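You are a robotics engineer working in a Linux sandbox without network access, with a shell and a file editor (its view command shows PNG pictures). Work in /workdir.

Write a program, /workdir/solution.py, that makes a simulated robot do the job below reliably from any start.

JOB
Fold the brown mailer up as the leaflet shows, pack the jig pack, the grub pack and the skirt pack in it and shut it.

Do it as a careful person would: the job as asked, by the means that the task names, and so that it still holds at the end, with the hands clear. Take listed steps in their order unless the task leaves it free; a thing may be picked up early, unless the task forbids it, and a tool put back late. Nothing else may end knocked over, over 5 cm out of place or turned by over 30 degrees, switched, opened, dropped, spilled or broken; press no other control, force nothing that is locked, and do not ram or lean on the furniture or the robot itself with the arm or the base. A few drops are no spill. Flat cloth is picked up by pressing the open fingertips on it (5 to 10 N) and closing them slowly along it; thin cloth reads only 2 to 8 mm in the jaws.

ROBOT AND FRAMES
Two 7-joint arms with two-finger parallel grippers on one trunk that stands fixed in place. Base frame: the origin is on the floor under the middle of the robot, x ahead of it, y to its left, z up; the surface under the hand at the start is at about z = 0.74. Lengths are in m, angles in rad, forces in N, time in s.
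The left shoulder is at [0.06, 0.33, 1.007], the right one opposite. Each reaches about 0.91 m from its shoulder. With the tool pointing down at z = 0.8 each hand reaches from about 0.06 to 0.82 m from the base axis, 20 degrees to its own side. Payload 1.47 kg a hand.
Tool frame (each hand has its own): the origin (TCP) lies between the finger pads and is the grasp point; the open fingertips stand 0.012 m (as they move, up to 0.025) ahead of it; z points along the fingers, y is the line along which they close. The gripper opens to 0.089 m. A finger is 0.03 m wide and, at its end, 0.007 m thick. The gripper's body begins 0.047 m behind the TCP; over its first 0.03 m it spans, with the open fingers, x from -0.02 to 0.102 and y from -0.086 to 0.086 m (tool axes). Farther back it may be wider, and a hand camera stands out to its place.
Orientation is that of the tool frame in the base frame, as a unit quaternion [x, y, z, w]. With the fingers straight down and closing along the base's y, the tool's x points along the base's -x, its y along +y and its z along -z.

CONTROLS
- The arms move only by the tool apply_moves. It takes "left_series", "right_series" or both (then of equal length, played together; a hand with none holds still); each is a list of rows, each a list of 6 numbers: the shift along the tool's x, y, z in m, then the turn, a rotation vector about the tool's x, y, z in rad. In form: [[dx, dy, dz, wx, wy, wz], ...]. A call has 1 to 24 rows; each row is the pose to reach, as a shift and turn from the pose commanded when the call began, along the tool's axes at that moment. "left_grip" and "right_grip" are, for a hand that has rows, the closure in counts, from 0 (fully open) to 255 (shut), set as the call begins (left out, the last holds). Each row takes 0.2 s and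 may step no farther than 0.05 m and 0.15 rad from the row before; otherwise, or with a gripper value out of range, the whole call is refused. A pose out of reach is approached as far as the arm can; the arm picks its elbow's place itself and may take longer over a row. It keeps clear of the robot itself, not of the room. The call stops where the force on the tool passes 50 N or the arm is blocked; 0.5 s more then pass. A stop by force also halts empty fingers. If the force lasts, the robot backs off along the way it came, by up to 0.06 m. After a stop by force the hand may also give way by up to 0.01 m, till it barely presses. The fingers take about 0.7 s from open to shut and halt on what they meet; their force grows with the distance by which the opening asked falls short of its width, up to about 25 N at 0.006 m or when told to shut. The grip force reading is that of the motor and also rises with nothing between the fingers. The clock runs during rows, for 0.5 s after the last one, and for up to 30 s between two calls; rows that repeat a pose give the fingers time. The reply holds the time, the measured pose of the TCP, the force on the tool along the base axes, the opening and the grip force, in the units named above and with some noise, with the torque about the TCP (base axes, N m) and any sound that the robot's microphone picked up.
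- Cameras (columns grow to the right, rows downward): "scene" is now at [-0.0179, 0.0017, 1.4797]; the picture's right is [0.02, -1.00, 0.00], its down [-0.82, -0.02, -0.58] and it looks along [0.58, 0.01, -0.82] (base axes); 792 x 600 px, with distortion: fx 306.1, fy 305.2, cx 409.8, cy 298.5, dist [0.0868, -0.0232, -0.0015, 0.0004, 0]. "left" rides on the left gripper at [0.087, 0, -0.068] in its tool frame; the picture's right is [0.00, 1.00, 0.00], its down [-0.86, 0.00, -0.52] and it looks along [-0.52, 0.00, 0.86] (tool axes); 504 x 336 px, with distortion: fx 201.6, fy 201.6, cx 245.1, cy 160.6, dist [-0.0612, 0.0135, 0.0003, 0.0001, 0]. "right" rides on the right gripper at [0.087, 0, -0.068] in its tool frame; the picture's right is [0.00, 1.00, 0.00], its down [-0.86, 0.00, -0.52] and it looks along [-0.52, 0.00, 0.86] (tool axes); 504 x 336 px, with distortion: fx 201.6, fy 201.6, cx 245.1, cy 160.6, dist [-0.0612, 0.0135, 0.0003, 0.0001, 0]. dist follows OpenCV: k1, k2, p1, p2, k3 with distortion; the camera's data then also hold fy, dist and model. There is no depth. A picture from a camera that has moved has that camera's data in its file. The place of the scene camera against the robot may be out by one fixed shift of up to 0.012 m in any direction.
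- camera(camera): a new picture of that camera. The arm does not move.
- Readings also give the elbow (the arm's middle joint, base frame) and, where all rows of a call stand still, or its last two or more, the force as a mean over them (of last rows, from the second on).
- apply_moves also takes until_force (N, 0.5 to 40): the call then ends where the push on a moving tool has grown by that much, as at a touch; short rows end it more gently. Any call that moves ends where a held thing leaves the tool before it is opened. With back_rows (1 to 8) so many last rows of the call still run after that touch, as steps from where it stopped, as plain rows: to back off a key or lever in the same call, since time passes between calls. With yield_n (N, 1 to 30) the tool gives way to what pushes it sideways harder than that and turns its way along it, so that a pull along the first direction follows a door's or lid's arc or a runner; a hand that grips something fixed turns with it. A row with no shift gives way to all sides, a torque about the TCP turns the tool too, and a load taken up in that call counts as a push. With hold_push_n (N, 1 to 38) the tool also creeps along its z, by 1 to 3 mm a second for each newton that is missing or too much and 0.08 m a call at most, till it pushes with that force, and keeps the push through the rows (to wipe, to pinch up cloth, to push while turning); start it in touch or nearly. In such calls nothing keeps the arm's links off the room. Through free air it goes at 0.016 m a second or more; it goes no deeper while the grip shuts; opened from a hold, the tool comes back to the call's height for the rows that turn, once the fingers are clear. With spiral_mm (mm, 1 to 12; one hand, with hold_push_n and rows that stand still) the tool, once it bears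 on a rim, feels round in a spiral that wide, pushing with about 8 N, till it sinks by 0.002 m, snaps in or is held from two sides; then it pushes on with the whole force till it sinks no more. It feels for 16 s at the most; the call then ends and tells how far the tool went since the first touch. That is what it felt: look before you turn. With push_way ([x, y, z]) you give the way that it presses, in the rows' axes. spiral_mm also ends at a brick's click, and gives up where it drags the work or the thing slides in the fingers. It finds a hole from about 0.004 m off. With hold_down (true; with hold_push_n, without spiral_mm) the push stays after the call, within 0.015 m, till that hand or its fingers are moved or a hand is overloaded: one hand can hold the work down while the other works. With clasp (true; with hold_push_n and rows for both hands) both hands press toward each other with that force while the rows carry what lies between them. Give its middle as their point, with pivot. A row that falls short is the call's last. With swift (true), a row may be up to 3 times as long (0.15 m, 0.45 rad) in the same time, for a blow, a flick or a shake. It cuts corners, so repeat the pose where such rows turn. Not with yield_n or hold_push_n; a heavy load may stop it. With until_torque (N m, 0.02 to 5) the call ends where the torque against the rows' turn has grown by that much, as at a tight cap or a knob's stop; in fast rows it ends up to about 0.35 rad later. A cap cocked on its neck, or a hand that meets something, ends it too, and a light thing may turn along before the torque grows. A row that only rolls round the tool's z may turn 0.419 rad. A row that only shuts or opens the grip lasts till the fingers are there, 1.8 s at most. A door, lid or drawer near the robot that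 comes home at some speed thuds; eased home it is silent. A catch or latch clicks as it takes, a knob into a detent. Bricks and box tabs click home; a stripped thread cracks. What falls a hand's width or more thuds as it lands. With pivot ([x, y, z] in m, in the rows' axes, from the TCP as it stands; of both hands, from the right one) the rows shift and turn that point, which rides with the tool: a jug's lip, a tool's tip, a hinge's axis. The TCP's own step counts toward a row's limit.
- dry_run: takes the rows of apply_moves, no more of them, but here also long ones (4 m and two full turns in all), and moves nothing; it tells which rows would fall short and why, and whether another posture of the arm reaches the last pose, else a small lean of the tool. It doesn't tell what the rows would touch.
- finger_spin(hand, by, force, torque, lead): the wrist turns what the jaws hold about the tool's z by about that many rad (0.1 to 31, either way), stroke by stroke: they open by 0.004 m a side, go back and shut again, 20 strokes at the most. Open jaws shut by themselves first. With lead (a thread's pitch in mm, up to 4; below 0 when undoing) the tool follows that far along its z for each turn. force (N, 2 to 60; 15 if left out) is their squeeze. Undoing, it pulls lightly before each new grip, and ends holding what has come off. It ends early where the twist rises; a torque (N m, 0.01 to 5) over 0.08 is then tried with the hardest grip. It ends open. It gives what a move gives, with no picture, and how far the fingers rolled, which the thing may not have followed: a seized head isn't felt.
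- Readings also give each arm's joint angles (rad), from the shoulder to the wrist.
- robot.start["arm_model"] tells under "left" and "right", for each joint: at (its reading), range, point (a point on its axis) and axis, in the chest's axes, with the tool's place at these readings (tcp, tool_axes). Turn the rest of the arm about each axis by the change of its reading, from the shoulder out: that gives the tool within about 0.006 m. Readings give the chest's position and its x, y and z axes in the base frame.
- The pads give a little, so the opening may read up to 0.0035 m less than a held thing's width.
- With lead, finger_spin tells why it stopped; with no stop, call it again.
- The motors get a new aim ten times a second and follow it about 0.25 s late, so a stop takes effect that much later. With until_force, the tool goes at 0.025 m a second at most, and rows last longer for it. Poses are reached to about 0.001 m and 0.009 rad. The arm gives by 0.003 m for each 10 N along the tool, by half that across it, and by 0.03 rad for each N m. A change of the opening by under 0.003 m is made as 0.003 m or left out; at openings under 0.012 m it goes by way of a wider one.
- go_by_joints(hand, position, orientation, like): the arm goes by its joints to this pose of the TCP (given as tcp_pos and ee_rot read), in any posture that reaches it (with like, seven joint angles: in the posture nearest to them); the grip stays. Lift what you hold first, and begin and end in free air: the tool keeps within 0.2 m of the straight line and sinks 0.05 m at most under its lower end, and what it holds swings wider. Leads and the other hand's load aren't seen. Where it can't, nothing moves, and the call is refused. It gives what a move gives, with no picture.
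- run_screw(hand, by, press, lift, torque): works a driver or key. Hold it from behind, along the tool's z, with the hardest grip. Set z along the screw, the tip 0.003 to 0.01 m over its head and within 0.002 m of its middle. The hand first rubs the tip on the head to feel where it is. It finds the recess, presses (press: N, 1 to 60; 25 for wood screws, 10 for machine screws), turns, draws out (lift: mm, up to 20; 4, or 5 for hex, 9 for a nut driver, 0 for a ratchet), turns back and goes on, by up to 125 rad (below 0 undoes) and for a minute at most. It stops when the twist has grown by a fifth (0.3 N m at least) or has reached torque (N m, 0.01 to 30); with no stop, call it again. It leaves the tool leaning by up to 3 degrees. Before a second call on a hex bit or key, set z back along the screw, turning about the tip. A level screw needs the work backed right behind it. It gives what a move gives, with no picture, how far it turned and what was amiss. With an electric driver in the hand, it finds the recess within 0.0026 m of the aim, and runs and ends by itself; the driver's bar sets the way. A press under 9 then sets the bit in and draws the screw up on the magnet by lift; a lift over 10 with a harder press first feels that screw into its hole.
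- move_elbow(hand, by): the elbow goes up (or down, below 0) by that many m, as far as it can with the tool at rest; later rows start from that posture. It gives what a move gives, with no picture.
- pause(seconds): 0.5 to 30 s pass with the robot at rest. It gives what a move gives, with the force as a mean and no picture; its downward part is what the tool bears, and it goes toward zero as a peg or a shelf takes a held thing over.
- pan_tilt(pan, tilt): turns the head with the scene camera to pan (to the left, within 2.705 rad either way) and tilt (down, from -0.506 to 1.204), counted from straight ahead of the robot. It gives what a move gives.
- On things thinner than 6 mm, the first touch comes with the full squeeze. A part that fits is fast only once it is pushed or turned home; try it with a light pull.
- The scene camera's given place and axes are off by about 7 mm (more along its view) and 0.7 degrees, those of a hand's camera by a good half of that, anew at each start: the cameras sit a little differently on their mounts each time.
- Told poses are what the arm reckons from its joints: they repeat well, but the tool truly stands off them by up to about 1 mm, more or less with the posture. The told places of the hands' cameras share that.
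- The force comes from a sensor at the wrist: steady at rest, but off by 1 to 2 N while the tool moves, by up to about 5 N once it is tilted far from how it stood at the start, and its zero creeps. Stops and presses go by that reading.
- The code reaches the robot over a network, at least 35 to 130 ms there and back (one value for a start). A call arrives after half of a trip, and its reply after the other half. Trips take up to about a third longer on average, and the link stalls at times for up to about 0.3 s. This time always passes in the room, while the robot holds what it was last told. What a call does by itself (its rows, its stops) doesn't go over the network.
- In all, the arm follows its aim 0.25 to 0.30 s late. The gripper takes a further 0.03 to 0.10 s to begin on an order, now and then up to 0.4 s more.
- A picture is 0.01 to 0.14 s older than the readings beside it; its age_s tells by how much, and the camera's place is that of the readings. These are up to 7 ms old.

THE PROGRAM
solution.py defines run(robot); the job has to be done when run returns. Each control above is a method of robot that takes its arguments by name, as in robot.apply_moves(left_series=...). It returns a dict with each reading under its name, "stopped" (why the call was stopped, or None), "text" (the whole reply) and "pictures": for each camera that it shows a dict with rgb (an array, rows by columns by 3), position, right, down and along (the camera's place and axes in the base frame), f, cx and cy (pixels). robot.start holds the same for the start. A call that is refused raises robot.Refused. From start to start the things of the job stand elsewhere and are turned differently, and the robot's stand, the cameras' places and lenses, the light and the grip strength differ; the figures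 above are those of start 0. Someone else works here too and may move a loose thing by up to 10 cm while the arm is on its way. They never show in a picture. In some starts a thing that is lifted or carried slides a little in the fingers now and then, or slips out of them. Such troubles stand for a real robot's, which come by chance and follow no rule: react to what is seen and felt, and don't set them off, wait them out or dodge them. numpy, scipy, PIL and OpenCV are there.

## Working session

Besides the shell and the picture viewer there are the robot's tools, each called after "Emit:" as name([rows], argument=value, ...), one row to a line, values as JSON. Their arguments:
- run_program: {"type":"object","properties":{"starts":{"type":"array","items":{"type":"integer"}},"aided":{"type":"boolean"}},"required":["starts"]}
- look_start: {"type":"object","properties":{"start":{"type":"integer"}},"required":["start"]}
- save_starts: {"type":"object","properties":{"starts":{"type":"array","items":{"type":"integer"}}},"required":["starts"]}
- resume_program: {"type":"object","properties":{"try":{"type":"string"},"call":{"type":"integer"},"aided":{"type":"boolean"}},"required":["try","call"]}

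Start 0 reads:
time_s: 0.0
left_tcp_pos: [0.4169, 0.2007, 1.0565]
left_ee_rot: [0.0, 1.0, 0.0, 0.0]
left_ft_force: [0.0, 0.0, 0.0]
left_ft_torque: [0.0, 0.0, 0.0]
left_width: 0.0888
left_grasp_force: 0.2
left_joint angles: [0.686, -0.354, -0.283, 2.122, -0.099, 1.361, -2.702]
left_elbow: [0.027, 0.376, 1.2989]
right_tcp_pos: [0.4349, -0.1579, 0.9901]
right_ee_rot: [0.001, 1.0, 0.001, 0.0]
right_ft_force: [0.0, 0.0, 0.0]
right_ft_torque: [0.0, 0.0, 0.0]
right_width: 0.0888
right_grasp_force: 0.2
right_joint angles: [0.918, -0.23, -0.452, 2.192, -0.108, 1.157, -2.62]
right_elbow: [0.0662, -0.36, 1.3031]
chest position: [0.0001, 0.0001, 1.0069]
chest axes: [[1.0, 0.0, 0.0], [0.0, 1.0, 0.0], [0.0, 0.0, 1.0]]
head pan, tilt: [0.019, 0.953]
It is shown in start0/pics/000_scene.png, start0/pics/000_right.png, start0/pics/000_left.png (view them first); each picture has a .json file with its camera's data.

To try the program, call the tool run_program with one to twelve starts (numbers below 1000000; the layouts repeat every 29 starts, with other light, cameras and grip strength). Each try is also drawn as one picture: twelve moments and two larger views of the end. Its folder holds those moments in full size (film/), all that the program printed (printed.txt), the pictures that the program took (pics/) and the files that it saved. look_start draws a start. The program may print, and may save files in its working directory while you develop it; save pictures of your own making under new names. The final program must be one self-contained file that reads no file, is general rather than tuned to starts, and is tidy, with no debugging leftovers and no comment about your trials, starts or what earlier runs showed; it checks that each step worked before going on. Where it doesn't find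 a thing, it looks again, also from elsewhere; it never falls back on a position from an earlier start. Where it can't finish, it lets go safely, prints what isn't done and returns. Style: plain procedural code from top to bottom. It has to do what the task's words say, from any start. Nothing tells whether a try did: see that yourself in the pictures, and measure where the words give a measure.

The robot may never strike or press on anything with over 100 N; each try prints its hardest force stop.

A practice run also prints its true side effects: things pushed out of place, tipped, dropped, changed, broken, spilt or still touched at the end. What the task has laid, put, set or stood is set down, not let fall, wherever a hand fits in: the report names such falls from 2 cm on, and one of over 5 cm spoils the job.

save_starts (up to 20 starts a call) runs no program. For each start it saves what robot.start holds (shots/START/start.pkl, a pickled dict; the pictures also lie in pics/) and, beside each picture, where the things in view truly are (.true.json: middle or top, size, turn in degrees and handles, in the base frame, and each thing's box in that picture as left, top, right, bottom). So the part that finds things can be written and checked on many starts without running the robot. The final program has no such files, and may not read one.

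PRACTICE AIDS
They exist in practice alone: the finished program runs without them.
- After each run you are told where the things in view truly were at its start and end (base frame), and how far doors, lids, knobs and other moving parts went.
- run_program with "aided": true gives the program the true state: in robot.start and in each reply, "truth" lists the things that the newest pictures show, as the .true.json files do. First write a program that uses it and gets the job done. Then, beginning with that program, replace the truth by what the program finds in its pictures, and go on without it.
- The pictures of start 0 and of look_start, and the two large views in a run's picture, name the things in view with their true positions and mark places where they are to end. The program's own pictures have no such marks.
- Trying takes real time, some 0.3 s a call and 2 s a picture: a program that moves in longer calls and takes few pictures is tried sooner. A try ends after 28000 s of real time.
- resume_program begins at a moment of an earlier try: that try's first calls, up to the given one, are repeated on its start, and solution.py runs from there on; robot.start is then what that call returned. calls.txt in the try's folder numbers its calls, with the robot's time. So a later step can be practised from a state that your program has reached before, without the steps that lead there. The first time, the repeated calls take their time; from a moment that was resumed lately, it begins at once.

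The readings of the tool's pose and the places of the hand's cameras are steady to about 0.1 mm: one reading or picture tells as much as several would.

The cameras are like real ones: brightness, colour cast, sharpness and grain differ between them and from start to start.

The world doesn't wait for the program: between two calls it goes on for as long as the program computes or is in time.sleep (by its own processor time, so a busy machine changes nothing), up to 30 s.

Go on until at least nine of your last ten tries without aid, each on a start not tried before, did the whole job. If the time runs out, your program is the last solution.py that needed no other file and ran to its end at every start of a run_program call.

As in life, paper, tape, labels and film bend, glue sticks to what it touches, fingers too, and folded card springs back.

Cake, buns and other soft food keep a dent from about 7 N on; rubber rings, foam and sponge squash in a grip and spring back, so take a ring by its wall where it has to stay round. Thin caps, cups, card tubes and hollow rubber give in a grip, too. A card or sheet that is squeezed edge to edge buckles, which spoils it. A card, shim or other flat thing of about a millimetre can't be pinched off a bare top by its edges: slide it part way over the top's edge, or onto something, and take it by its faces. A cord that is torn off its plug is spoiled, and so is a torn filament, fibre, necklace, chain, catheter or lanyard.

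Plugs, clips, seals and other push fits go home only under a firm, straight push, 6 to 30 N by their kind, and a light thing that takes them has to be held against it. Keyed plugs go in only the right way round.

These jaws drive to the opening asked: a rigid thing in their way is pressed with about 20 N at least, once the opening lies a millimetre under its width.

```bash
cd /workdir; ls -laR . | head -50; cat start0/pics/*.json; nproc; free -g; python3 -V; pip list 2>/dev/null
```

```text
.:
total 16
drwxr-xr-x  4 agent agent 4096 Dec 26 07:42 .
drwxr-xr-x 22 root  root  4096 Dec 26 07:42 ..
drwxr-xr-x  2 agent agent 4096 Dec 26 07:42 pics
drwxr-xr-x  3 agent agent 4096 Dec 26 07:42 start0

./pics:
total 8
drwxr-xr-x 2 agent agent 4096 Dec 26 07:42 .
drwxr-xr-x 4 agent agent 4096 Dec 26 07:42 ..

./start0:
total 12
drwxr-xr-x 3 agent agent 4096 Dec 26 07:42 .
drwxr-xr-x 4 agent agent 4096 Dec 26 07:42 ..
drwxr-xr-x 2 agent agent 4096 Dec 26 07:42 pics

./start0/pics:
total 1052
drwxr-xr-x 2 agent agent   4096 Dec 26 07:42 .
drwxr-xr-x 3 agent agent   4096 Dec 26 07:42 ..
-rw-r--r-- 1 agent agent    275 Jan  1  1970 000_left.json
-rw-r--r-- 1 agent agent 246700 Jan  1  1970 000_left.png
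-rw-r--r-- 1 agent agent    274 Jan  1  1970 000_right.json
-rw-r--r-- 1 agent agent 234685 Jan  1  1970 000_right.png
-rw-r--r-- 1 agent agent    278 Jan  1  1970 000_scene.json
-rw-r--r-- 1 agent agent 565638 Jan  1  1970 000_scene.png
{"position": [0.3312, 0.2005, 1.1244], "right": [-0.0001, 1.0, -0.0009], "down": [0.8555, 0.0006, 0.5179], "along": [0.5179, -0.0007, -0.8555], "f": 201.6, "cx": 245.1, "cy": 160.6, "fy": 201.6, "dist": [-0.0612, 0.0135, 0.0003, 0.0001, 0], "model": "radial", "age_s": 0.024}{"position": [0.3488, -0.1578, 1.0586], "right": [0.0005, 1.0, 0.0009], "down": [0.8551, -0.0009, 0.5186], "along": [0.5186, 0.0005, -0.8551], "f": 201.6, "cx": 245.1, "cy": 160.6, "fy": 201.6, "dist": [-0.0612, 0.0135, 0.0003, 0.0001, 0], "model": "radial", "age_s": 0.039}{"position": [-0.0179, 0.0017, 1.4797], "right": [0.0195, -0.9998, 0.0], "down": [-0.8153, -0.0159, -0.5789], "along": [0.5788, 0.0113, -0.8154], "f": 306.1, "cx": 409.8, "cy": 298.5, "fy": 305.2, "dist": [0.0868, -0.0232, -0.0015, 0.0004, 0], "model": "radial", "age_s": 0.049}2
               total        used        free      shared  buff/cache   available
Mem:               3           0           3           0           0           3
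Swap:              0           0           0
Python 3.13.15
```

View /workdir/start0/pics/000_scene.png

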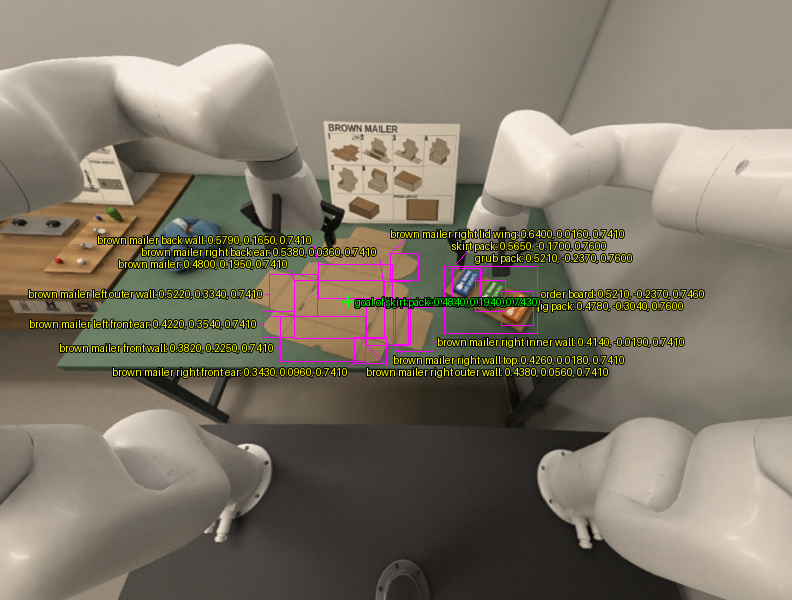

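View /workdir/start0/pics/000_right.png

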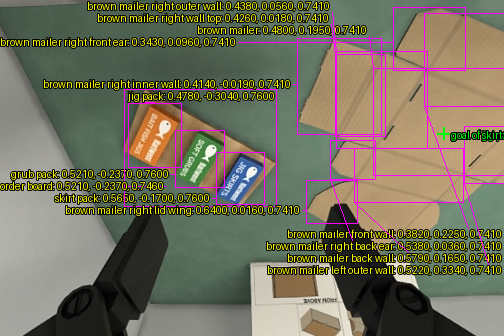

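View /workdir/start0/pics/000_left.png

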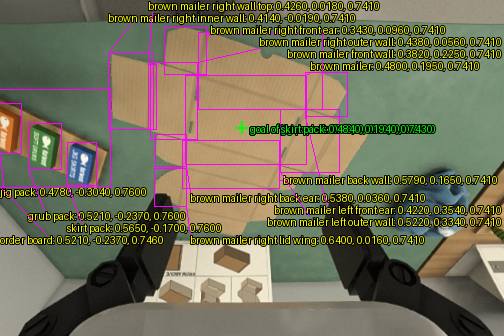

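Emit:
save_starts(starts=[0,1,2,3,4,5,6,7,8,9,10,11,12,13,14,15,16,17,18,19])

```text
shots/0: start.pkl, pics/000_scene.true.json, pics/000_right.true.json, pics/000_left.true.json
shots/1: start.pkl, pics/000_scene.true.json, pics/000_right.true.json, pics/000_left.true.json
shots/2: start.pkl, pics/000_scene.true.json, pics/000_right.true.json, pics/000_left.true.json
shots/3: start.pkl, pics/000_scene.true.json, pics/000_right.true.json, pics/000_left.true.json
shots/4: start.pkl, pics/000_scene.true.json, pics/000_right.true.json, pics/000_left.true.json
shots/5: start.pkl, pics/000_scene.true.json, pics/000_right.true.json, pics/000_left.true.json
shots/6: start.pkl, pics/000_scene.true.json, pics/000_right.true.json, pics/000_left.true.json
shots/7: start.pkl, pics/000_scene.true.json, pics/000_right.true.json, pics/000_left.true.json
shots/8: start.pkl, pics/000_scene.true.json, pics/000_right.true.json, pics/000_left.true.json
shots/9: start.pkl, pics/000_scene.true.json, pics/000_right.true.json, pics/000_left.true.json
shots/10: start.pkl, pics/000_scene.true.json, pics/000_right.true.json, pics/000_left.true.json
shots/11: start.pkl, pics/000_scene.true.json, pics/000_right.true.json, pics/000_left.true.json
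shots/12: start.pkl, pics/000_scene.true.json, pics/000_right.true.json, pics/000_left.true.json
shots/13: start.pkl, pics/000_scene.true.json, pics/000_right.true.json, pics/000_left.true.json
shots/14: start.pkl, pics/000_scene.true.json, pics/000_right.true.json, pics/000_left.true.json
shots/15: start.pkl, pics/000_scene.true.json, pics/000_right.true.json, pics/000_left.true.json
shots/16: start.pkl, pics/000_scene.true.json, pics/000_right.true.json, pics/000_left.true.json
shots/17: start.pkl, pics/000_scene.true.json, pics/000_right.true.json, pics/000_left.true.json
shots/18: start.pkl, pics/000_scene.true.json, pics/000_right.true.json, pics/000_left.true.json
shots/19: start.pkl, pics/000_scene.true.json, pics/000_right.true.json, pics/000_left.true.json
```

```bash
cd /workdir; ls -R shots | head -30; python3 -c "
import numpy, scipy, cv2, PIL; print(numpy.__version__, scipy.__version__, cv2.__version__, PIL.__version__)
try:
    import mujoco; print('mujoco', mujoco.__version__)
except Exception as e: print(e)
try:
    import matplotlib; print('mpl')
except Exception as e: print(e)
"
```

```text
shots:
0
1
10
11
12
13
14
15
16
17
18
19
2
3
4
5
6
7
8
9

shots/0:
pics
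start.pkl

shots/0/pics:
000_left.json
000_left.png
000_left.true.json
2.3.5 1.16.1 4.12.0 12.3.0
mujoco 3.10.0
No module named 'matplotlib'
```

```bash
cd /workdir; cat shots/0/pics/000_scene.true.json; echo; python3 -c "
import pickle
s=pickle.load(open('shots/0/start.pkl','rb'))
for k,v in s.items():
    if k=='pictures':
        for c,p in v.items(): print(c,{a:(b.shape if hasattr(b,'shape') and b.size>10 else b) for a,b in p.items()})
    else: print(k,v)
"
```

```text
{"time_s": 0.0, "things": [{"name": "brown mailer", "centre": [0.48, 0.195, 0.741], "size": [0.216, 0.133, 0.003], "yaw": -107.0, "tilt": 0, "foot_top_z": [0.74, 0.743], "box": [294, 280, 384, 338]}, {"name": "jig pack", "centre": [0.478, -0.304, 0.76], "size": [0.095, 0.046, 0.016], "yaw": -36.0, "tilt": 0, "foot_top_z": [0.752, 0.768], "box": [501, 291, 533, 325]}, {"name": "brown mailer inside", "top": [0.484, 0.194, 0.743], "size": [0.172, 0.106], "yaw": -107.0}, {"name": "grub pack", "centre": [0.521, -0.237, 0.76], "size": [0.095, 0.046, 0.016], "yaw": -33.0, "tilt": 0, "foot_top_z": [0.752, 0.768], "box": [475, 280, 505, 311]}, {"name": "skirt pack", "centre": [0.565, -0.17, 0.76], "size": [0.095, 0.046, 0.016], "yaw": -30.0, "tilt": 0, "foot_top_z": [0.752, 0.768], "box": [452, 268, 480, 298]}, {"name": "order board", "centre": [0.521, -0.237, 0.746], "size": [0.12, 0.24, 0.012], "yaw": -33.0, "tilt": 0, "foot_top_z": [0.74, 0.752], "box": [444, 266, 537, 333]}, {"name": "brown mailer right inner wall", "centre": [0.414, -0.019, 0.741], "handles": [[0.406, -0.046, 0.741]], "moves": "turns", "axis": [-0.96, 0.29, 0.0], "pivot": [0.425, 0.015, 0.741], "now": 0.0, "shut_open": [90.0, 0.0], "box": [395, 307, 433, 351]}, {"name": "brown mailer right wall top", "centre": [0.426, 0.018, 0.741], "moves":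 "turns", "axis": [-0.96, 0.29, 0.0], "pivot": [0.427, 0.022, 0.741], "now": 0.0, "shut_open": [90.0, 0.0], "box": [393, 306, 410, 344]}, {"name": "brown mailer front wall", "centre": [0.382, 0.225, 0.741], "moves": "turns", "axis": [0.29, 0.96, 0.0], "pivot": [0.416, 0.214, 0.741], "now": 0.0, "shut_open": [90.0, 0.0], "box": [280, 316, 365, 361]}, {"name": "brown mailer right outer wall", "centre": [0.438, 0.056, 0.741], "moves": "turns", "axis": [-0.96, 0.29, 0.0], "pivot": [0.448, 0.091, 0.741], "now": 0.0, "shut_open": [90.0, 0.0], "box": [366, 298, 408, 345]}, {"name": "brown mailer right back ear", "centre": [0.538, 0.036, 0.741], "handles": [[0.527, 0.014, 0.741]], "moves": "turns", "axis": [-0.96, 0.29, 0.0], "pivot": [0.549, 0.064, 0.741], "now": 0.0, "shut_open": [90.0, 0.0], "box": [383, 281, 409, 303]}, {"name": "brown mailer right front ear", "centre": [0.343, 0.096, 0.741], "handles": [[0.34, 0.071, 0.741]], "moves": "turns", "axis": [-0.96, 0.29, 0.0], "pivot": [0.35, 0.125, 0.741], "now": -0.0, "shut_open": [90.0, 0.0], "box": [354, 337, 386, 363]}, {"name": "brown mailer left front ear", "centre": [0.422, 0.354, 0.741], "handles": [[0.433, 0.376, 0.741]], "moves": "turns", "axis": [0.96, -0.29, 0.0], "pivot": [0.411, 0.326, 0.741], "now": -0.0, "shut_open": [90.0, 0.0], "box": [263, 311, 294, 337]}, {"name": "brown mailer back wall", "centre": [0.579, 0.165, 0.741], "moves": "turns", "axis": [-0.29, -0.96, 0.0], "pivot": [0.544, 0.176, 0.741], "now": -0.0, "shut_open": [90.0, 0.0], "box": [318, 264, 392, 298]}, {"name": "brown mailer left outer wall", "centre": [0.522, 0.334, 0.741], "moves": "turns", "axis": [0.96, -0.29, 0.0], "pivot": [0.512, 0.299, 0.741], "now": 0.0, "shut_open": [90.0, 0.0], "box": [269, 274, 317, 316]}, {"name": "brown mailer right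 lid wing", "centre": [0.64, 0.016, 0.741], "handles": [[0.644, -0.015, 0.741]], "moves": "turns", "axis": [-0.96, 0.29, 0.0], "pivot": [0.646, 0.043, 0.741], "now": 0.0, "shut_open": [90.0, 0.0], "box": [390, 253, 418, 280]}]}
stopped None
text time_s: 0.0
left_tcp_pos: [0.4169, 0.2007, 1.0565]
left_ee_rot: [0.0, 1.0, 0.0, 0.0]
left_ft_force: [0.0, 0.0, 0.0]
left_ft_torque: [0.0, 0.0, 0.0]
left_width: 0.0888
left_grasp_force: 0.2
left_joint angles: [0.686, -0.354, -0.283, 2.122, -0.099, 1.361, -2.702]
left_elbow: [0.027, 0.376, 1.2989]
right_tcp_pos: [0.4349, -0.1579, 0.9901]
right_ee_rot: [0.001, 1.0, 0.001, 0.0]
right_ft_force: [0.0, 0.0, 0.0]
right_ft_torque: [0.0, 0.0, 0.0]
right_width: 0.0888
right_grasp_force: 0.2
right_joint angles: [0.918, -0.23, -0.452, 2.192, -0.108, 1.157, -2.62]
right_elbow: [0.0662, -0.36, 1.3031]
chest position: [0.0001, 0.0001, 1.0069]
chest axes: [[1.0, 0.0, 0.0], [0.0, 1.0, 0.0], [0.0, 0.0, 1.0]]
head pan, tilt: [0.019, 0.953]
time_s 0.0
left_tcp_pos [0.4169, 0.2007, 1.0565]
left_ee_rot [0.0, 1.0, 0.0, 0.0]
left_ft_force [0.0, 0.0, 0.0]
left_ft_torque [0.0, 0.0, 0.0]
left_width 0.0888
left_grasp_force 0.2
left_joint angles [0.686, -0.354, -0.283, 2.122, -0.099, 1.361, -2.702]
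left_elbow [0.027, 0.376, 1.2989]
right_tcp_pos [0.4349, -0.1579, 0.9901]
right_ee_rot [0.001, 1.0, 0.001, 0.0]
right_ft_force [0.0, 0.0, 0.0]
right_ft_torque [0.0, 0.0, 0.0]
right_width 0.0888
right_grasp_force 0.2
right_joint angles [0.918, -0.23, -0.452, 2.192, -0.108, 1.157, -2.62]
right_elbow [0.0662, -0.36, 1.3031]
chest position [0.0001, 0.0001, 1.0069]
chest axes [[1.0, 0.0, 0.0], [0.0, 1.0, 0.0], [0.0, 0.0, 1.0]]
head pan, tilt [0.019, 0.953]
scene {'position': array([-0.0179,  0.0017,  1.4797]), 'right': array([ 0.0195, -0.9998,  0.    ]), 'down': array([-0.8153, -0.0159, -0.5789]), 'along': array([ 0.5788,  0.0113, -0.8154]), 'f': 306.1, 'cx': 409.8, 'cy': 298.5, 'fy': 305.2, 'dist': array([ 0.0868, -0.0232, -0.0015,  0.0004,  0.    ]), 'model': 'radial', 'age_s': 0.049, 'rgb': (600, 792, 3)}
right {'position': array([ 0.3488, -0.1578,  1.0586]), 'right': array([5.e-04, 1.e+00, 9.e-04]), 'down': array([ 0.8551, -0.0009,  0.5186]), 'along': array([ 5.186e-01,  5.000e-04, -8.551e-01]), 'f': 201.6, 'cx': 245.1, 'cy': 160.6, 'fy': 201.6, 'dist': array([-0.0612,  0.0135,  0.0003,  0.0001,  0.    ]), 'model': 'radial', 'age_s': 0.039, 'rgb': (336, 504, 3)}
left {'position': array([0.3312, 0.2005, 1.1244]), 'right': array([-1.e-04,  1.e+00, -9.e-04]), 'down': array([8.555e-01, 6.000e-04, 5.179e-01]), 'along': array([ 5.179e-01, -7.000e-04, -8.555e-01]), 'f': 201.6, 'cx': 245.1, 'cy': 160.6, 'fy': 201.6, 'dist': array([-0.0612,  0.0135,  0.0003,  0.0001,  0.    ]), 'model': 'radial', 'age_s': 0.024, 'rgb': (336, 504, 3)}
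arm_model {'left': {'at': [0.68557, -0.35378, -0.28309, 2.12267, -0.09931, 1.36083, -2.70212], 'range': [[-3.05433, 3.05433], [-2.02458, 2.05949], [-3.05433, 3.05433], [-0.05236, 3.15905], [-3.05433, 3.05433], [-1.65806, 3.10669], [-3.05433, 3.05433]], 'point': [[0.06, 0.33, 0.0], [0.06, 0.33, 0.0], [-0.0186, 0.3943, 0.2749], [0.0273, 0.3757, 0.2923], [0.3482, 0.2331, 0.2963], [0.3482, 0.2331, 0.2963], [0.417, 0.2008, 0.1993]], 'axis': [[0.0, 0.0, -1.0], [0.6331, 0.774, 0.0], [0.2682, -0.2193, -0.9381], [0.4051, 0.9091, -0.0968], [-0.8849, 0.4165, 0.2085], [0.4259, 0.9048, 0.0002], [-0.0001, -0.0002, 1.0]], 'slides': [False, False, False, False, False, False, False], 'tcp': [0.417, 0.2008, 0.0495], 'tool_axes': [[-1.0, 0.0005, -0.0001], [0.0005, 1.0, 0.0002], [0.0001, 0.0002, -1.0]]}, 'right': {'at': [0.91857, -0.23003, -0.45204, 2.19161, -0.10751, 1.15803, -2.62044], 'range': [[-3.05433, 3.05433], [-2.02458, 2.05949], [-3.05433, 3.05433], [-0.05236, 3.15905], [-3.05433, 3.05433], [-1.65806, 3.10669], [-3.05433, 3.05433]], 'point': [[0.06, -0.33, 0.0], [0.06, -0.33, 0.0], [0.0195, -0.3831, 0.2853], [0.0656, -0.3605, 0.2961], [0.3689, -0.1963, 0.2298], [0.3689, -0.1963, 0.2298], [0.4349, -0.1584, 0.1329]], 'axis': [[0.0, 0.0, 1.0], [-0.7947, 0.607, 0.0], [-0.1384, -0.1812, 0.9737], [-0.4567, 0.884, 0.0996], [0.7953, 0.4559, -0.3996], [-0.4969, 0.8678, 0.0012], [0.0009, 0.0019, -1.0]], 'slides': [False, False, False, False, False, False, False], 'tcp': [0.435, -0.1581, -0.0169], 'tool_axes': [[-1.0, 0.0012, -0.0009], [0.0012, 1.0, 0.0019], [0.0009, 0.0019, -1.0]]}}
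```

View /workdir/shots/0/pics/000_scene.png

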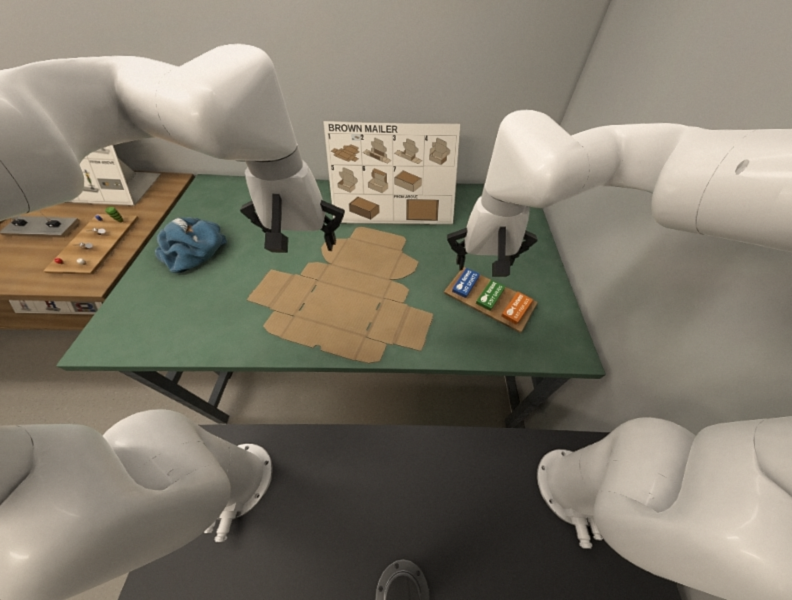

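```bash
cd /workdir; mkdir -p dev; python3 -c "
import json,cv2,numpy as np
for i in range(20):
    T={}
    for c in ['scene','left','right']:
        for t in json.load(open(f'shots/{i}/pics/000_{c}.true.json'))['things']: T[t['name']]=t
    print(i, [(n,T[n]['centre'],T[n].get('size'),T[n].get('yaw')) for n in T if 'moves' not in T[n] and 'centre' in T[n]])
ims=[cv2.imread(f'shots/{i}/pics/000_scene.png')[90:420,100:700] for i in range(20)]
for k in range(2):
    rows=[np.hstack(ims[k*9+r*3:k*9+r*3+3]) for r in range(3)]
    cv2.imwrite(f'dev/m{k}.png',np.vstack(rows))
"
```

```text
0 [('brown mailer', [0.48, 0.195, 0.741], [0.216, 0.133, 0.003], -107.0), ('jig pack', [0.478, -0.304, 0.76], [0.095, 0.046, 0.016], -36.0), ('grub pack', [0.521, -0.237, 0.76], [0.095, 0.046, 0.016], -33.0), ('skirt pack', [0.565, -0.17, 0.76], [0.095, 0.046, 0.016], -30.0), ('order board', [0.521, -0.237, 0.746], [0.12, 0.24, 0.012], -33.0)]
1 [('brown mailer', [0.476, 0.17, 0.741], [0.216, 0.133, 0.003], -90.0), ('jig pack', [0.393, -0.323, 0.76], [0.095, 0.046, 0.016], -45.0), ('grub pack', [0.446, -0.263, 0.76], [0.095, 0.046, 0.016], -42.0), ('skirt pack', [0.499, -0.204, 0.76], [0.095, 0.046, 0.016], -38.0), ('order board', [0.446, -0.263, 0.746], [0.12, 0.24, 0.012], -42.0)]
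2 [('brown mailer', [0.571, 0.018, 0.741], [0.216, 0.133, 0.003], -54.0), ('jig pack', [0.603, -0.318, 0.76], [0.095, 0.046, 0.016], 94.0), ('grub pack', [0.523, -0.327, 0.76], [0.095, 0.046, 0.016], 97.0), ('skirt pack', [0.444, -0.337, 0.76], [0.095, 0.046, 0.016], 100.0)]
3 [('brown mailer', [0.526, 0.17, 0.741], [0.216, 0.133, 0.003], -90.0), ('jig pack', [0.634, -0.325, 0.76], [0.095, 0.046, 0.016], 13.0), ('grub pack', [0.611, -0.248, 0.76], [0.095, 0.046, 0.016], 17.0), ('skirt pack', [0.589, -0.171, 0.76], [0.095, 0.046, 0.016], 20.0), ('order board', [0.611, -0.248, 0.746], [0.12, 0.24, 0.012], 17.0)]
4 [('brown mailer', [0.512, 0.138, 0.741], [0.216, 0.133, 0.003], -90.0), ('jig pack', [0.586, -0.203, 0.76], [0.095, 0.046, 0.016], 172.0), ('grub pack', [0.58, -0.283, 0.76], [0.095, 0.046, 0.016], 175.0), ('skirt pack', [0.573, -0.363, 0.76], [0.095, 0.046, 0.016], 178.0)]
5 [('brown mailer', [0.426, 0.17, 0.741], [0.216, 0.133, 0.003], -90.0), ('jig pack', [0.594, -0.285, 0.76], [0.095, 0.046, 0.016], 54.0), ('grub pack', [0.527, -0.242, 0.76], [0.095, 0.046, 0.016], 57.0), ('skirt pack', [0.46, -0.198, 0.76], [0.095, 0.046, 0.016], 60.0), ('order board', [0.527, -0.242, 0.746], [0.12, 0.24, 0.012], 57.0)]
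6 [('brown mailer', [0.476, 0.12, 0.741], [0.216, 0.133, 0.003], -90.0), ('jig pack', [0.438, -0.393, 0.76], [0.095, 0.046, 0.016], 8.0), ('grub pack', [0.423, -0.315, 0.76], [0.095, 0.046, 0.016], 11.0), ('skirt pack', [0.407, -0.236, 0.76], [0.095, 0.046, 0.016], 14.0)]
7 [('brown mailer', [0.526, 0.17, 0.741], [0.216, 0.133, 0.003], -90.0), ('jig pack', [0.586, -0.326, 0.76], [0.095, 0.046, 0.016], -15.0), ('grub pack', [0.602, -0.248, 0.76], [0.095, 0.046, 0.016], -12.0), ('skirt pack', [0.619, -0.17, 0.76], [0.095, 0.046, 0.016], -9.0), ('order board', [0.602, -0.248, 0.746], [0.12, 0.24, 0.012], -12.0)]
8 [('brown mailer', [0.526, 0.17, 0.741], [0.216, 0.133, 0.003], -90.0), ('jig pack', [0.52, -0.333, 0.76], [0.095, 0.046, 0.016], 21.0), ('grub pack', [0.486, -0.261, 0.76], [0.095, 0.046, 0.016], 25.0), ('skirt pack', [0.453, -0.188, 0.76], [0.095, 0.046, 0.016], 28.0), ('order board', [0.486, -0.261, 0.746], [0.12, 0.24, 0.012], 25.0)]
9 [('brown mailer', [0.573, 0.24, 0.741], [0.216, 0.133, 0.003], -78.0), ('jig pack', [0.682, -0.175, 0.76], [0.095, 0.046, 0.016], -175.0), ('grub pack', [0.694, -0.254, 0.76], [0.095, 0.046, 0.016], -172.0), ('skirt pack', [0.705, -0.334, 0.76], [0.095, 0.046, 0.016], -168.0)]
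10 [('brown mailer', [0.426, 0.17, 0.741], [0.216, 0.133, 0.003], -90.0), ('jig pack', [0.546, -0.187, 0.76], [0.095, 0.046, 0.016], 98.0), ('grub pack', [0.467, -0.202, 0.76], [0.095, 0.046, 0.016], 101.0), ('skirt pack', [0.389, -0.217, 0.76], [0.095, 0.046, 0.016], 104.0), ('order board', [0.467, -0.202, 0.746], [0.12, 0.24, 0.012], 101.0)]
11 [('brown mailer', [0.459, 0.086, 0.741], [0.216, 0.133, 0.003], -60.0), ('jig pack', [0.32, -0.223, 0.76], [0.095, 0.046, 0.016], -107.0), ('grub pack', [0.398, -0.241, 0.76], [0.095, 0.046, 0.016], -103.0), ('skirt pack', [0.475, -0.26, 0.76], [0.095, 0.046, 0.016], -100.0), ('order board', [0.398, -0.241, 0.746], [0.12, 0.24, 0.012], -103.0)]
12 [('brown mailer', [0.526, 0.17, 0.741], [0.216, 0.133, 0.003], -90.0), ('jig pack', [0.523, -0.196, 0.76], [0.095, 0.046, 0.016], -145.0), ('grub pack', [0.572, -0.259, 0.76], [0.095, 0.046, 0.016], -142.0), ('skirt pack', [0.621, -0.322, 0.76], [0.095, 0.046, 0.016], -139.0), ('order board', [0.572, -0.259, 0.746], [0.12, 0.24, 0.012], -142.0)]
13 [('brown mailer', [0.476, 0.12, 0.741], [0.216, 0.133, 0.003], -90.0), ('jig pack', [0.424, -0.219, 0.76], [0.095, 0.046, 0.016], -162.0), ('grub pack', [0.453, -0.294, 0.76], [0.095, 0.046, 0.016], -159.0), ('skirt pack', [0.481, -0.369, 0.76], [0.095, 0.046, 0.016], -156.0), ('order board', [0.453, -0.294, 0.746], [0.12, 0.24, 0.012], -159.0)]
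14 [('brown mailer', [0.602, 0.224, 0.741], [0.216, 0.133, 0.003], -144.0), ('jig pack', [0.506, -0.274, 0.76], [0.095, 0.046, 0.016], -84.0), ('grub pack', [0.585, -0.261, 0.76], [0.095, 0.046, 0.016], -81.0), ('skirt pack', [0.664, -0.248, 0.76], [0.095, 0.046, 0.016], -77.0), ('order board', [0.585, -0.261, 0.746], [0.12, 0.24, 0.012], -81.0)]
15 [('brown mailer', [0.461, 0.234, 0.741], [0.216, 0.133, 0.003], -61.0), ('jig pack', [0.556, -0.248, 0.76], [0.095, 0.046, 0.016], 79.0), ('grub pack', [0.477, -0.237, 0.76], [0.095, 0.046, 0.016], 82.0), ('skirt pack', [0.398, -0.226, 0.76], [0.095, 0.046, 0.016], 85.0), ('order board', [0.477, -0.237, 0.746], [0.12, 0.24, 0.012], 82.0)]
16 [('brown mailer', [0.526, 0.17, 0.741], [0.216, 0.133, 0.003], -90.0), ('jig pack', [0.481, -0.319, 0.76], [0.095, 0.046, 0.016], -35.0), ('grub pack', [0.523, -0.251, 0.76], [0.095, 0.046, 0.016], -32.0), ('skirt pack', [0.566, -0.183, 0.76], [0.095, 0.046, 0.016], -29.0), ('order board', [0.523, -0.251, 0.746], [0.12, 0.24, 0.012], -32.0)]
17 [('brown mailer', [0.54, 0.187, 0.741], [0.216, 0.133, 0.003], -99.0), ('jig pack', [0.516, -0.27, 0.76], [0.095, 0.046, 0.016], -60.0), ('grub pack', [0.584, -0.227, 0.76], [0.095, 0.046, 0.016], -57.0), ('skirt pack', [0.651, -0.183, 0.76], [0.095, 0.046, 0.016], -54.0)]
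18 [('brown mailer', [0.481, 0.194, 0.741], [0.216, 0.133, 0.003], -116.0), ('jig pack', [0.479, -0.32, 0.76], [0.095, 0.046, 0.016], 18.0), ('grub pack', [0.45, -0.246, 0.76], [0.095, 0.046, 0.016], 21.0), ('skirt pack', [0.42, -0.172, 0.76], [0.095, 0.046, 0.016], 25.0), ('order board', [0.45, -0.246, 0.746], [0.12, 0.24, 0.012], 21.0)]
19 [('brown mailer', [0.508, 0.182, 0.741], [0.216, 0.133, 0.003], -121.0), ('jig pack', [0.578, -0.329, 0.76], [0.095, 0.046, 0.016], 3.0), ('grub pack', [0.569, -0.25, 0.76], [0.095, 0.046, 0.016], 6.0), ('skirt pack', [0.56, -0.17, 0.76], [0.095, 0.046, 0.016], 10.0), ('order board', [0.569, -0.25, 0.746], [0.12, 0.24, 0.012], 6.0)]
```

View /workdir/dev/m0.png

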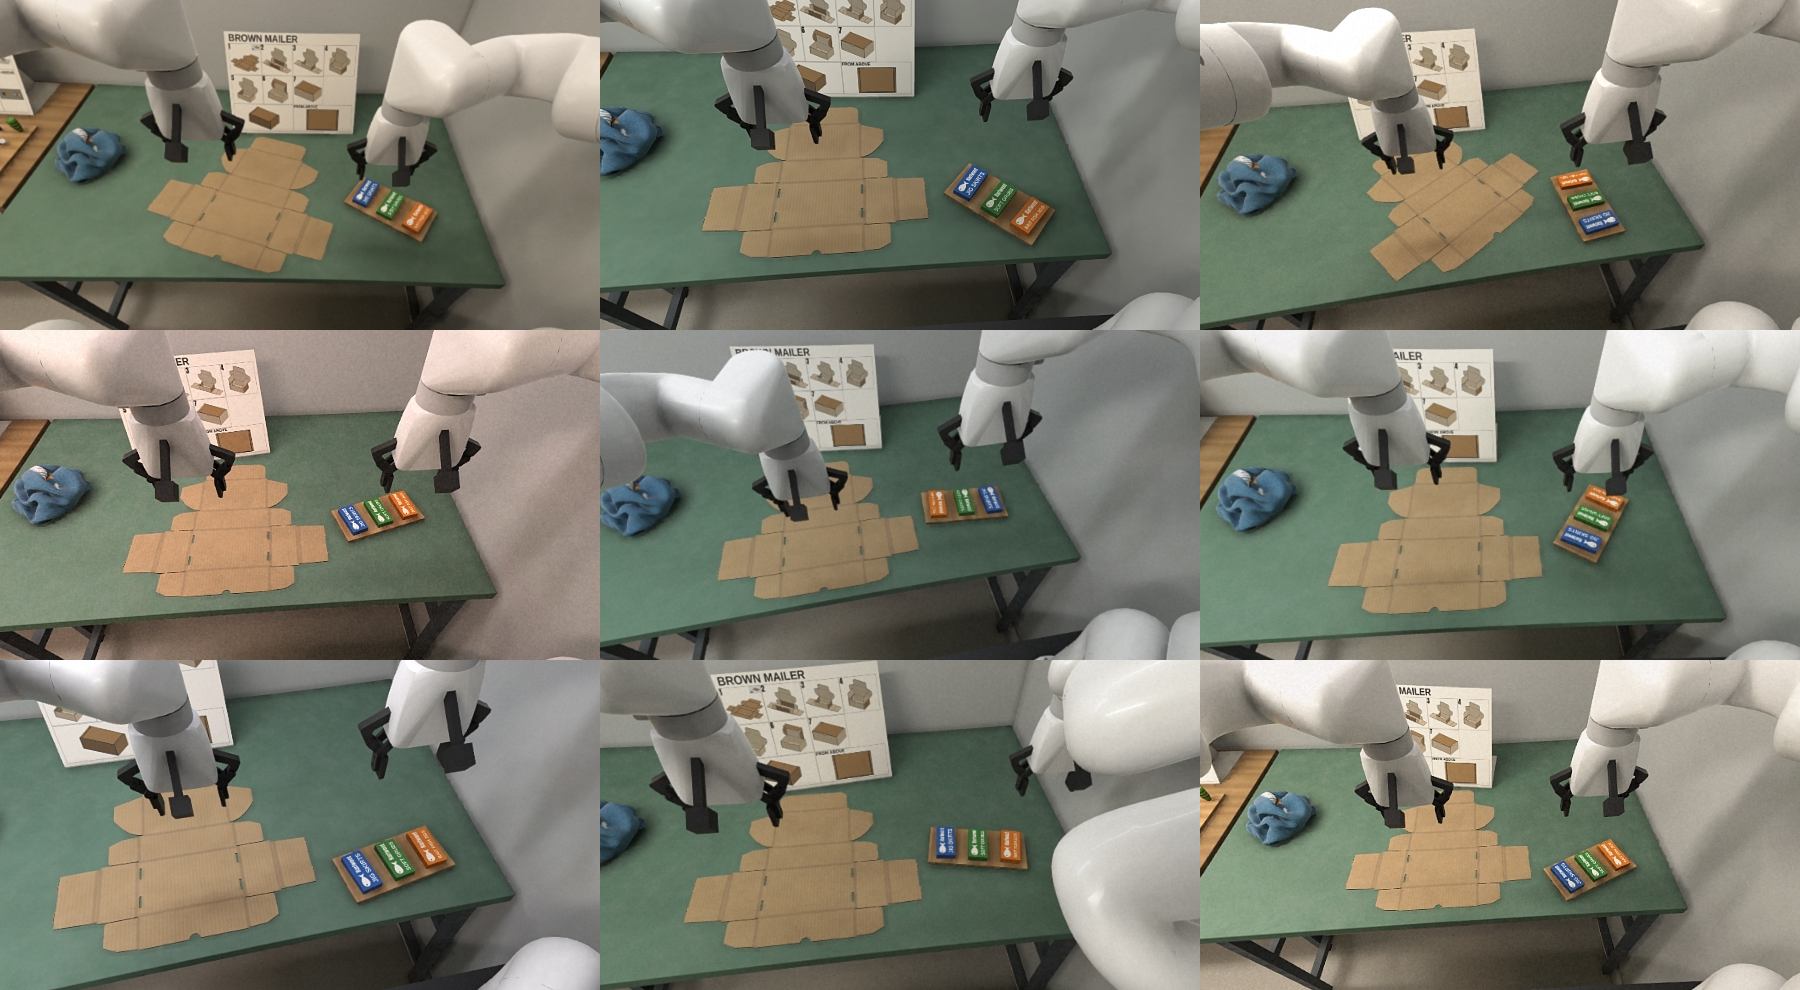

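View /workdir/dev/m1.png

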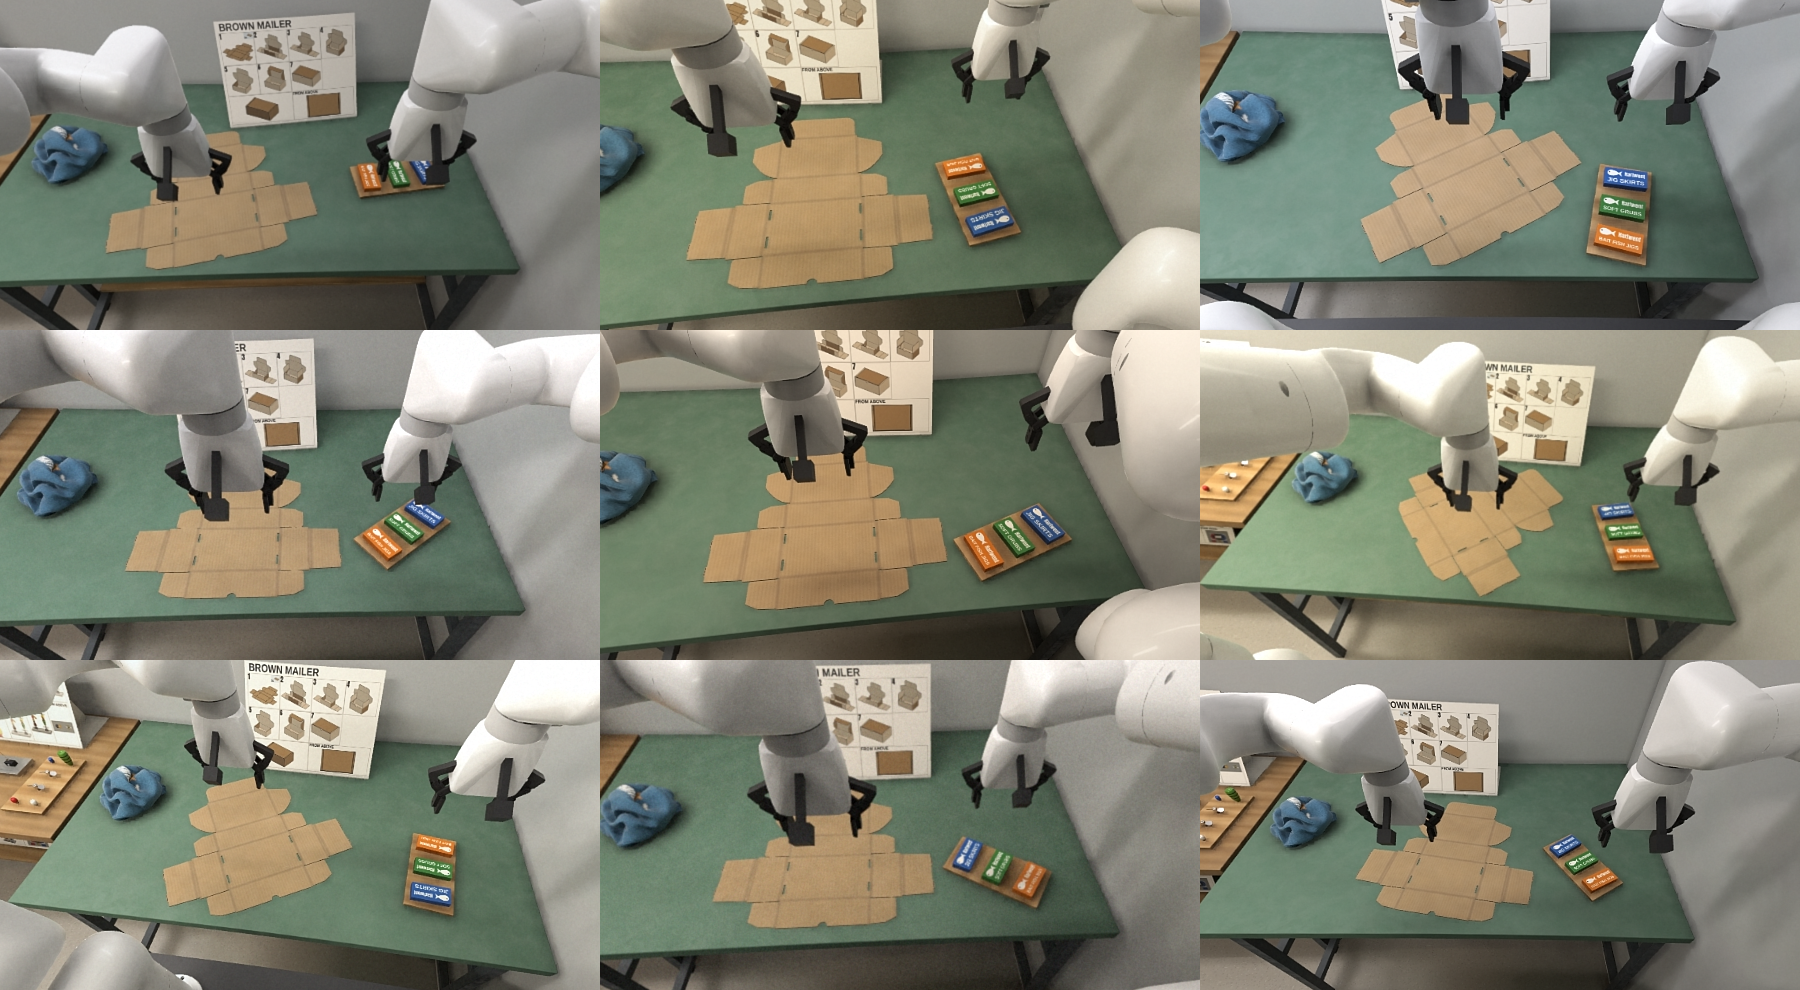

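```bash
cd /workdir; cat > dev/lib0.py <<'EOF'
import numpy as np, cv2, json, os
from scipy.spatial.transform import Rotation as Rot, Slerp

def unit(v):
    v=np.asarray(v,float); return v/np.linalg.norm(v)
def frame(z,y):
    z=unit(z); y=np.asarray(y,float); y=unit(y-z*(y@z)); return np.column_stack([np.cross(y,z),y,z])
S={}
def init(robot):
    S['robot']=robot; S['last']=robot.start
    S['cmd']={h:(np.array(robot.start[h+'_tcp_pos']),Rot.from_quat(robot.start[h+'_ee_rot']).as_matrix()) for h in('left','right')}
def meas(h):
    r=S['last']; return np.array(r[h+'_tcp_pos']),Rot.from_quat(r[h+'_ee_rot']).as_matrix()
def interp(a,b,step=0.045,turn=0.14):
    n=int(max(1,np.ceil(np.linalg.norm(b[0]-a[0])/step),np.ceil(Rot.from_matrix(a[1].T@b[1]).magnitude()/turn)))
    rv=Rot.from_matrix(a[1].T@b[1]).as_rotvec()
    return [(a[0]+(b[0]-a[0])*k/n,a[1]@Rot.from_rotvec(rv*k/n).as_matrix()) for k in range(1,n+1)]
def play(paths,grip={},**kw):
    n=max(len(p) for p in paths.values())
    paths={h:list(p)+[p[-1]]*(n-len(p)) for h,p in paths.items()}
    for i in range(0,n,24):
        a={}
        for h,p in paths.items():
            p0,R0=S['cmd'][h]
            a[h+'_series']=[[float(x) for x in np.r_[R0.T@(q-p0),Rot.from_matrix(R0.T@R).as_rotvec()]] for q,R in p[i:i+24]]
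            if h in grip: a[h+'_grip']=int(grip[h])
        r=S['robot'].apply_moves(**a,**kw); S['last']=r
        if r['stopped']:
            print('STOP',r['stopped'])
            for h in paths: S['cmd'][h]=meas(h)
            return r
        for h,p in paths.items(): S['cmd'][h]=p[i:i+24][-1]
    return r
def go(h,p,R=None,grip=None,step=0.045,**kw):
    R=S['cmd'][h][1] if R is None else R
    return play({h:interp(S['cmd'][h],(np.array(p,float),R),step)},{} if grip is None else {h:grip},**kw)
EOF
cat > dev/exp.py <<'EOF'
def run(robot):
    init(robot)
    print(os.getcwd(), os.listdir('.'))
    print(json.dumps(robot.start.get('truth'))[:300])
    D=frame([0,0,-1],[0,1,0])
    r=go('left',[0.45,0.4,1.05],D)
    print(r['text']); print(r.keys())
    for k,(p,z) in enumerate([([0.70,0.0,1.02],[1,0,-0.7]),([0.78,0.0,1.0],[1,0,-0.7]),([0.8,0.05,0.95],[1,0,-0.7])]):
        r=go('right',p,frame(z,[0,1,0]))
        print(r['text'])
        r=robot.camera(camera='right')
    r=robot.camera(camera='scene')
    print(r['text'])
    print(json.dumps(r.get('truth')))
EOF
cat dev/lib0.py dev/exp.py > solution.py
```

```text
(no output)
```

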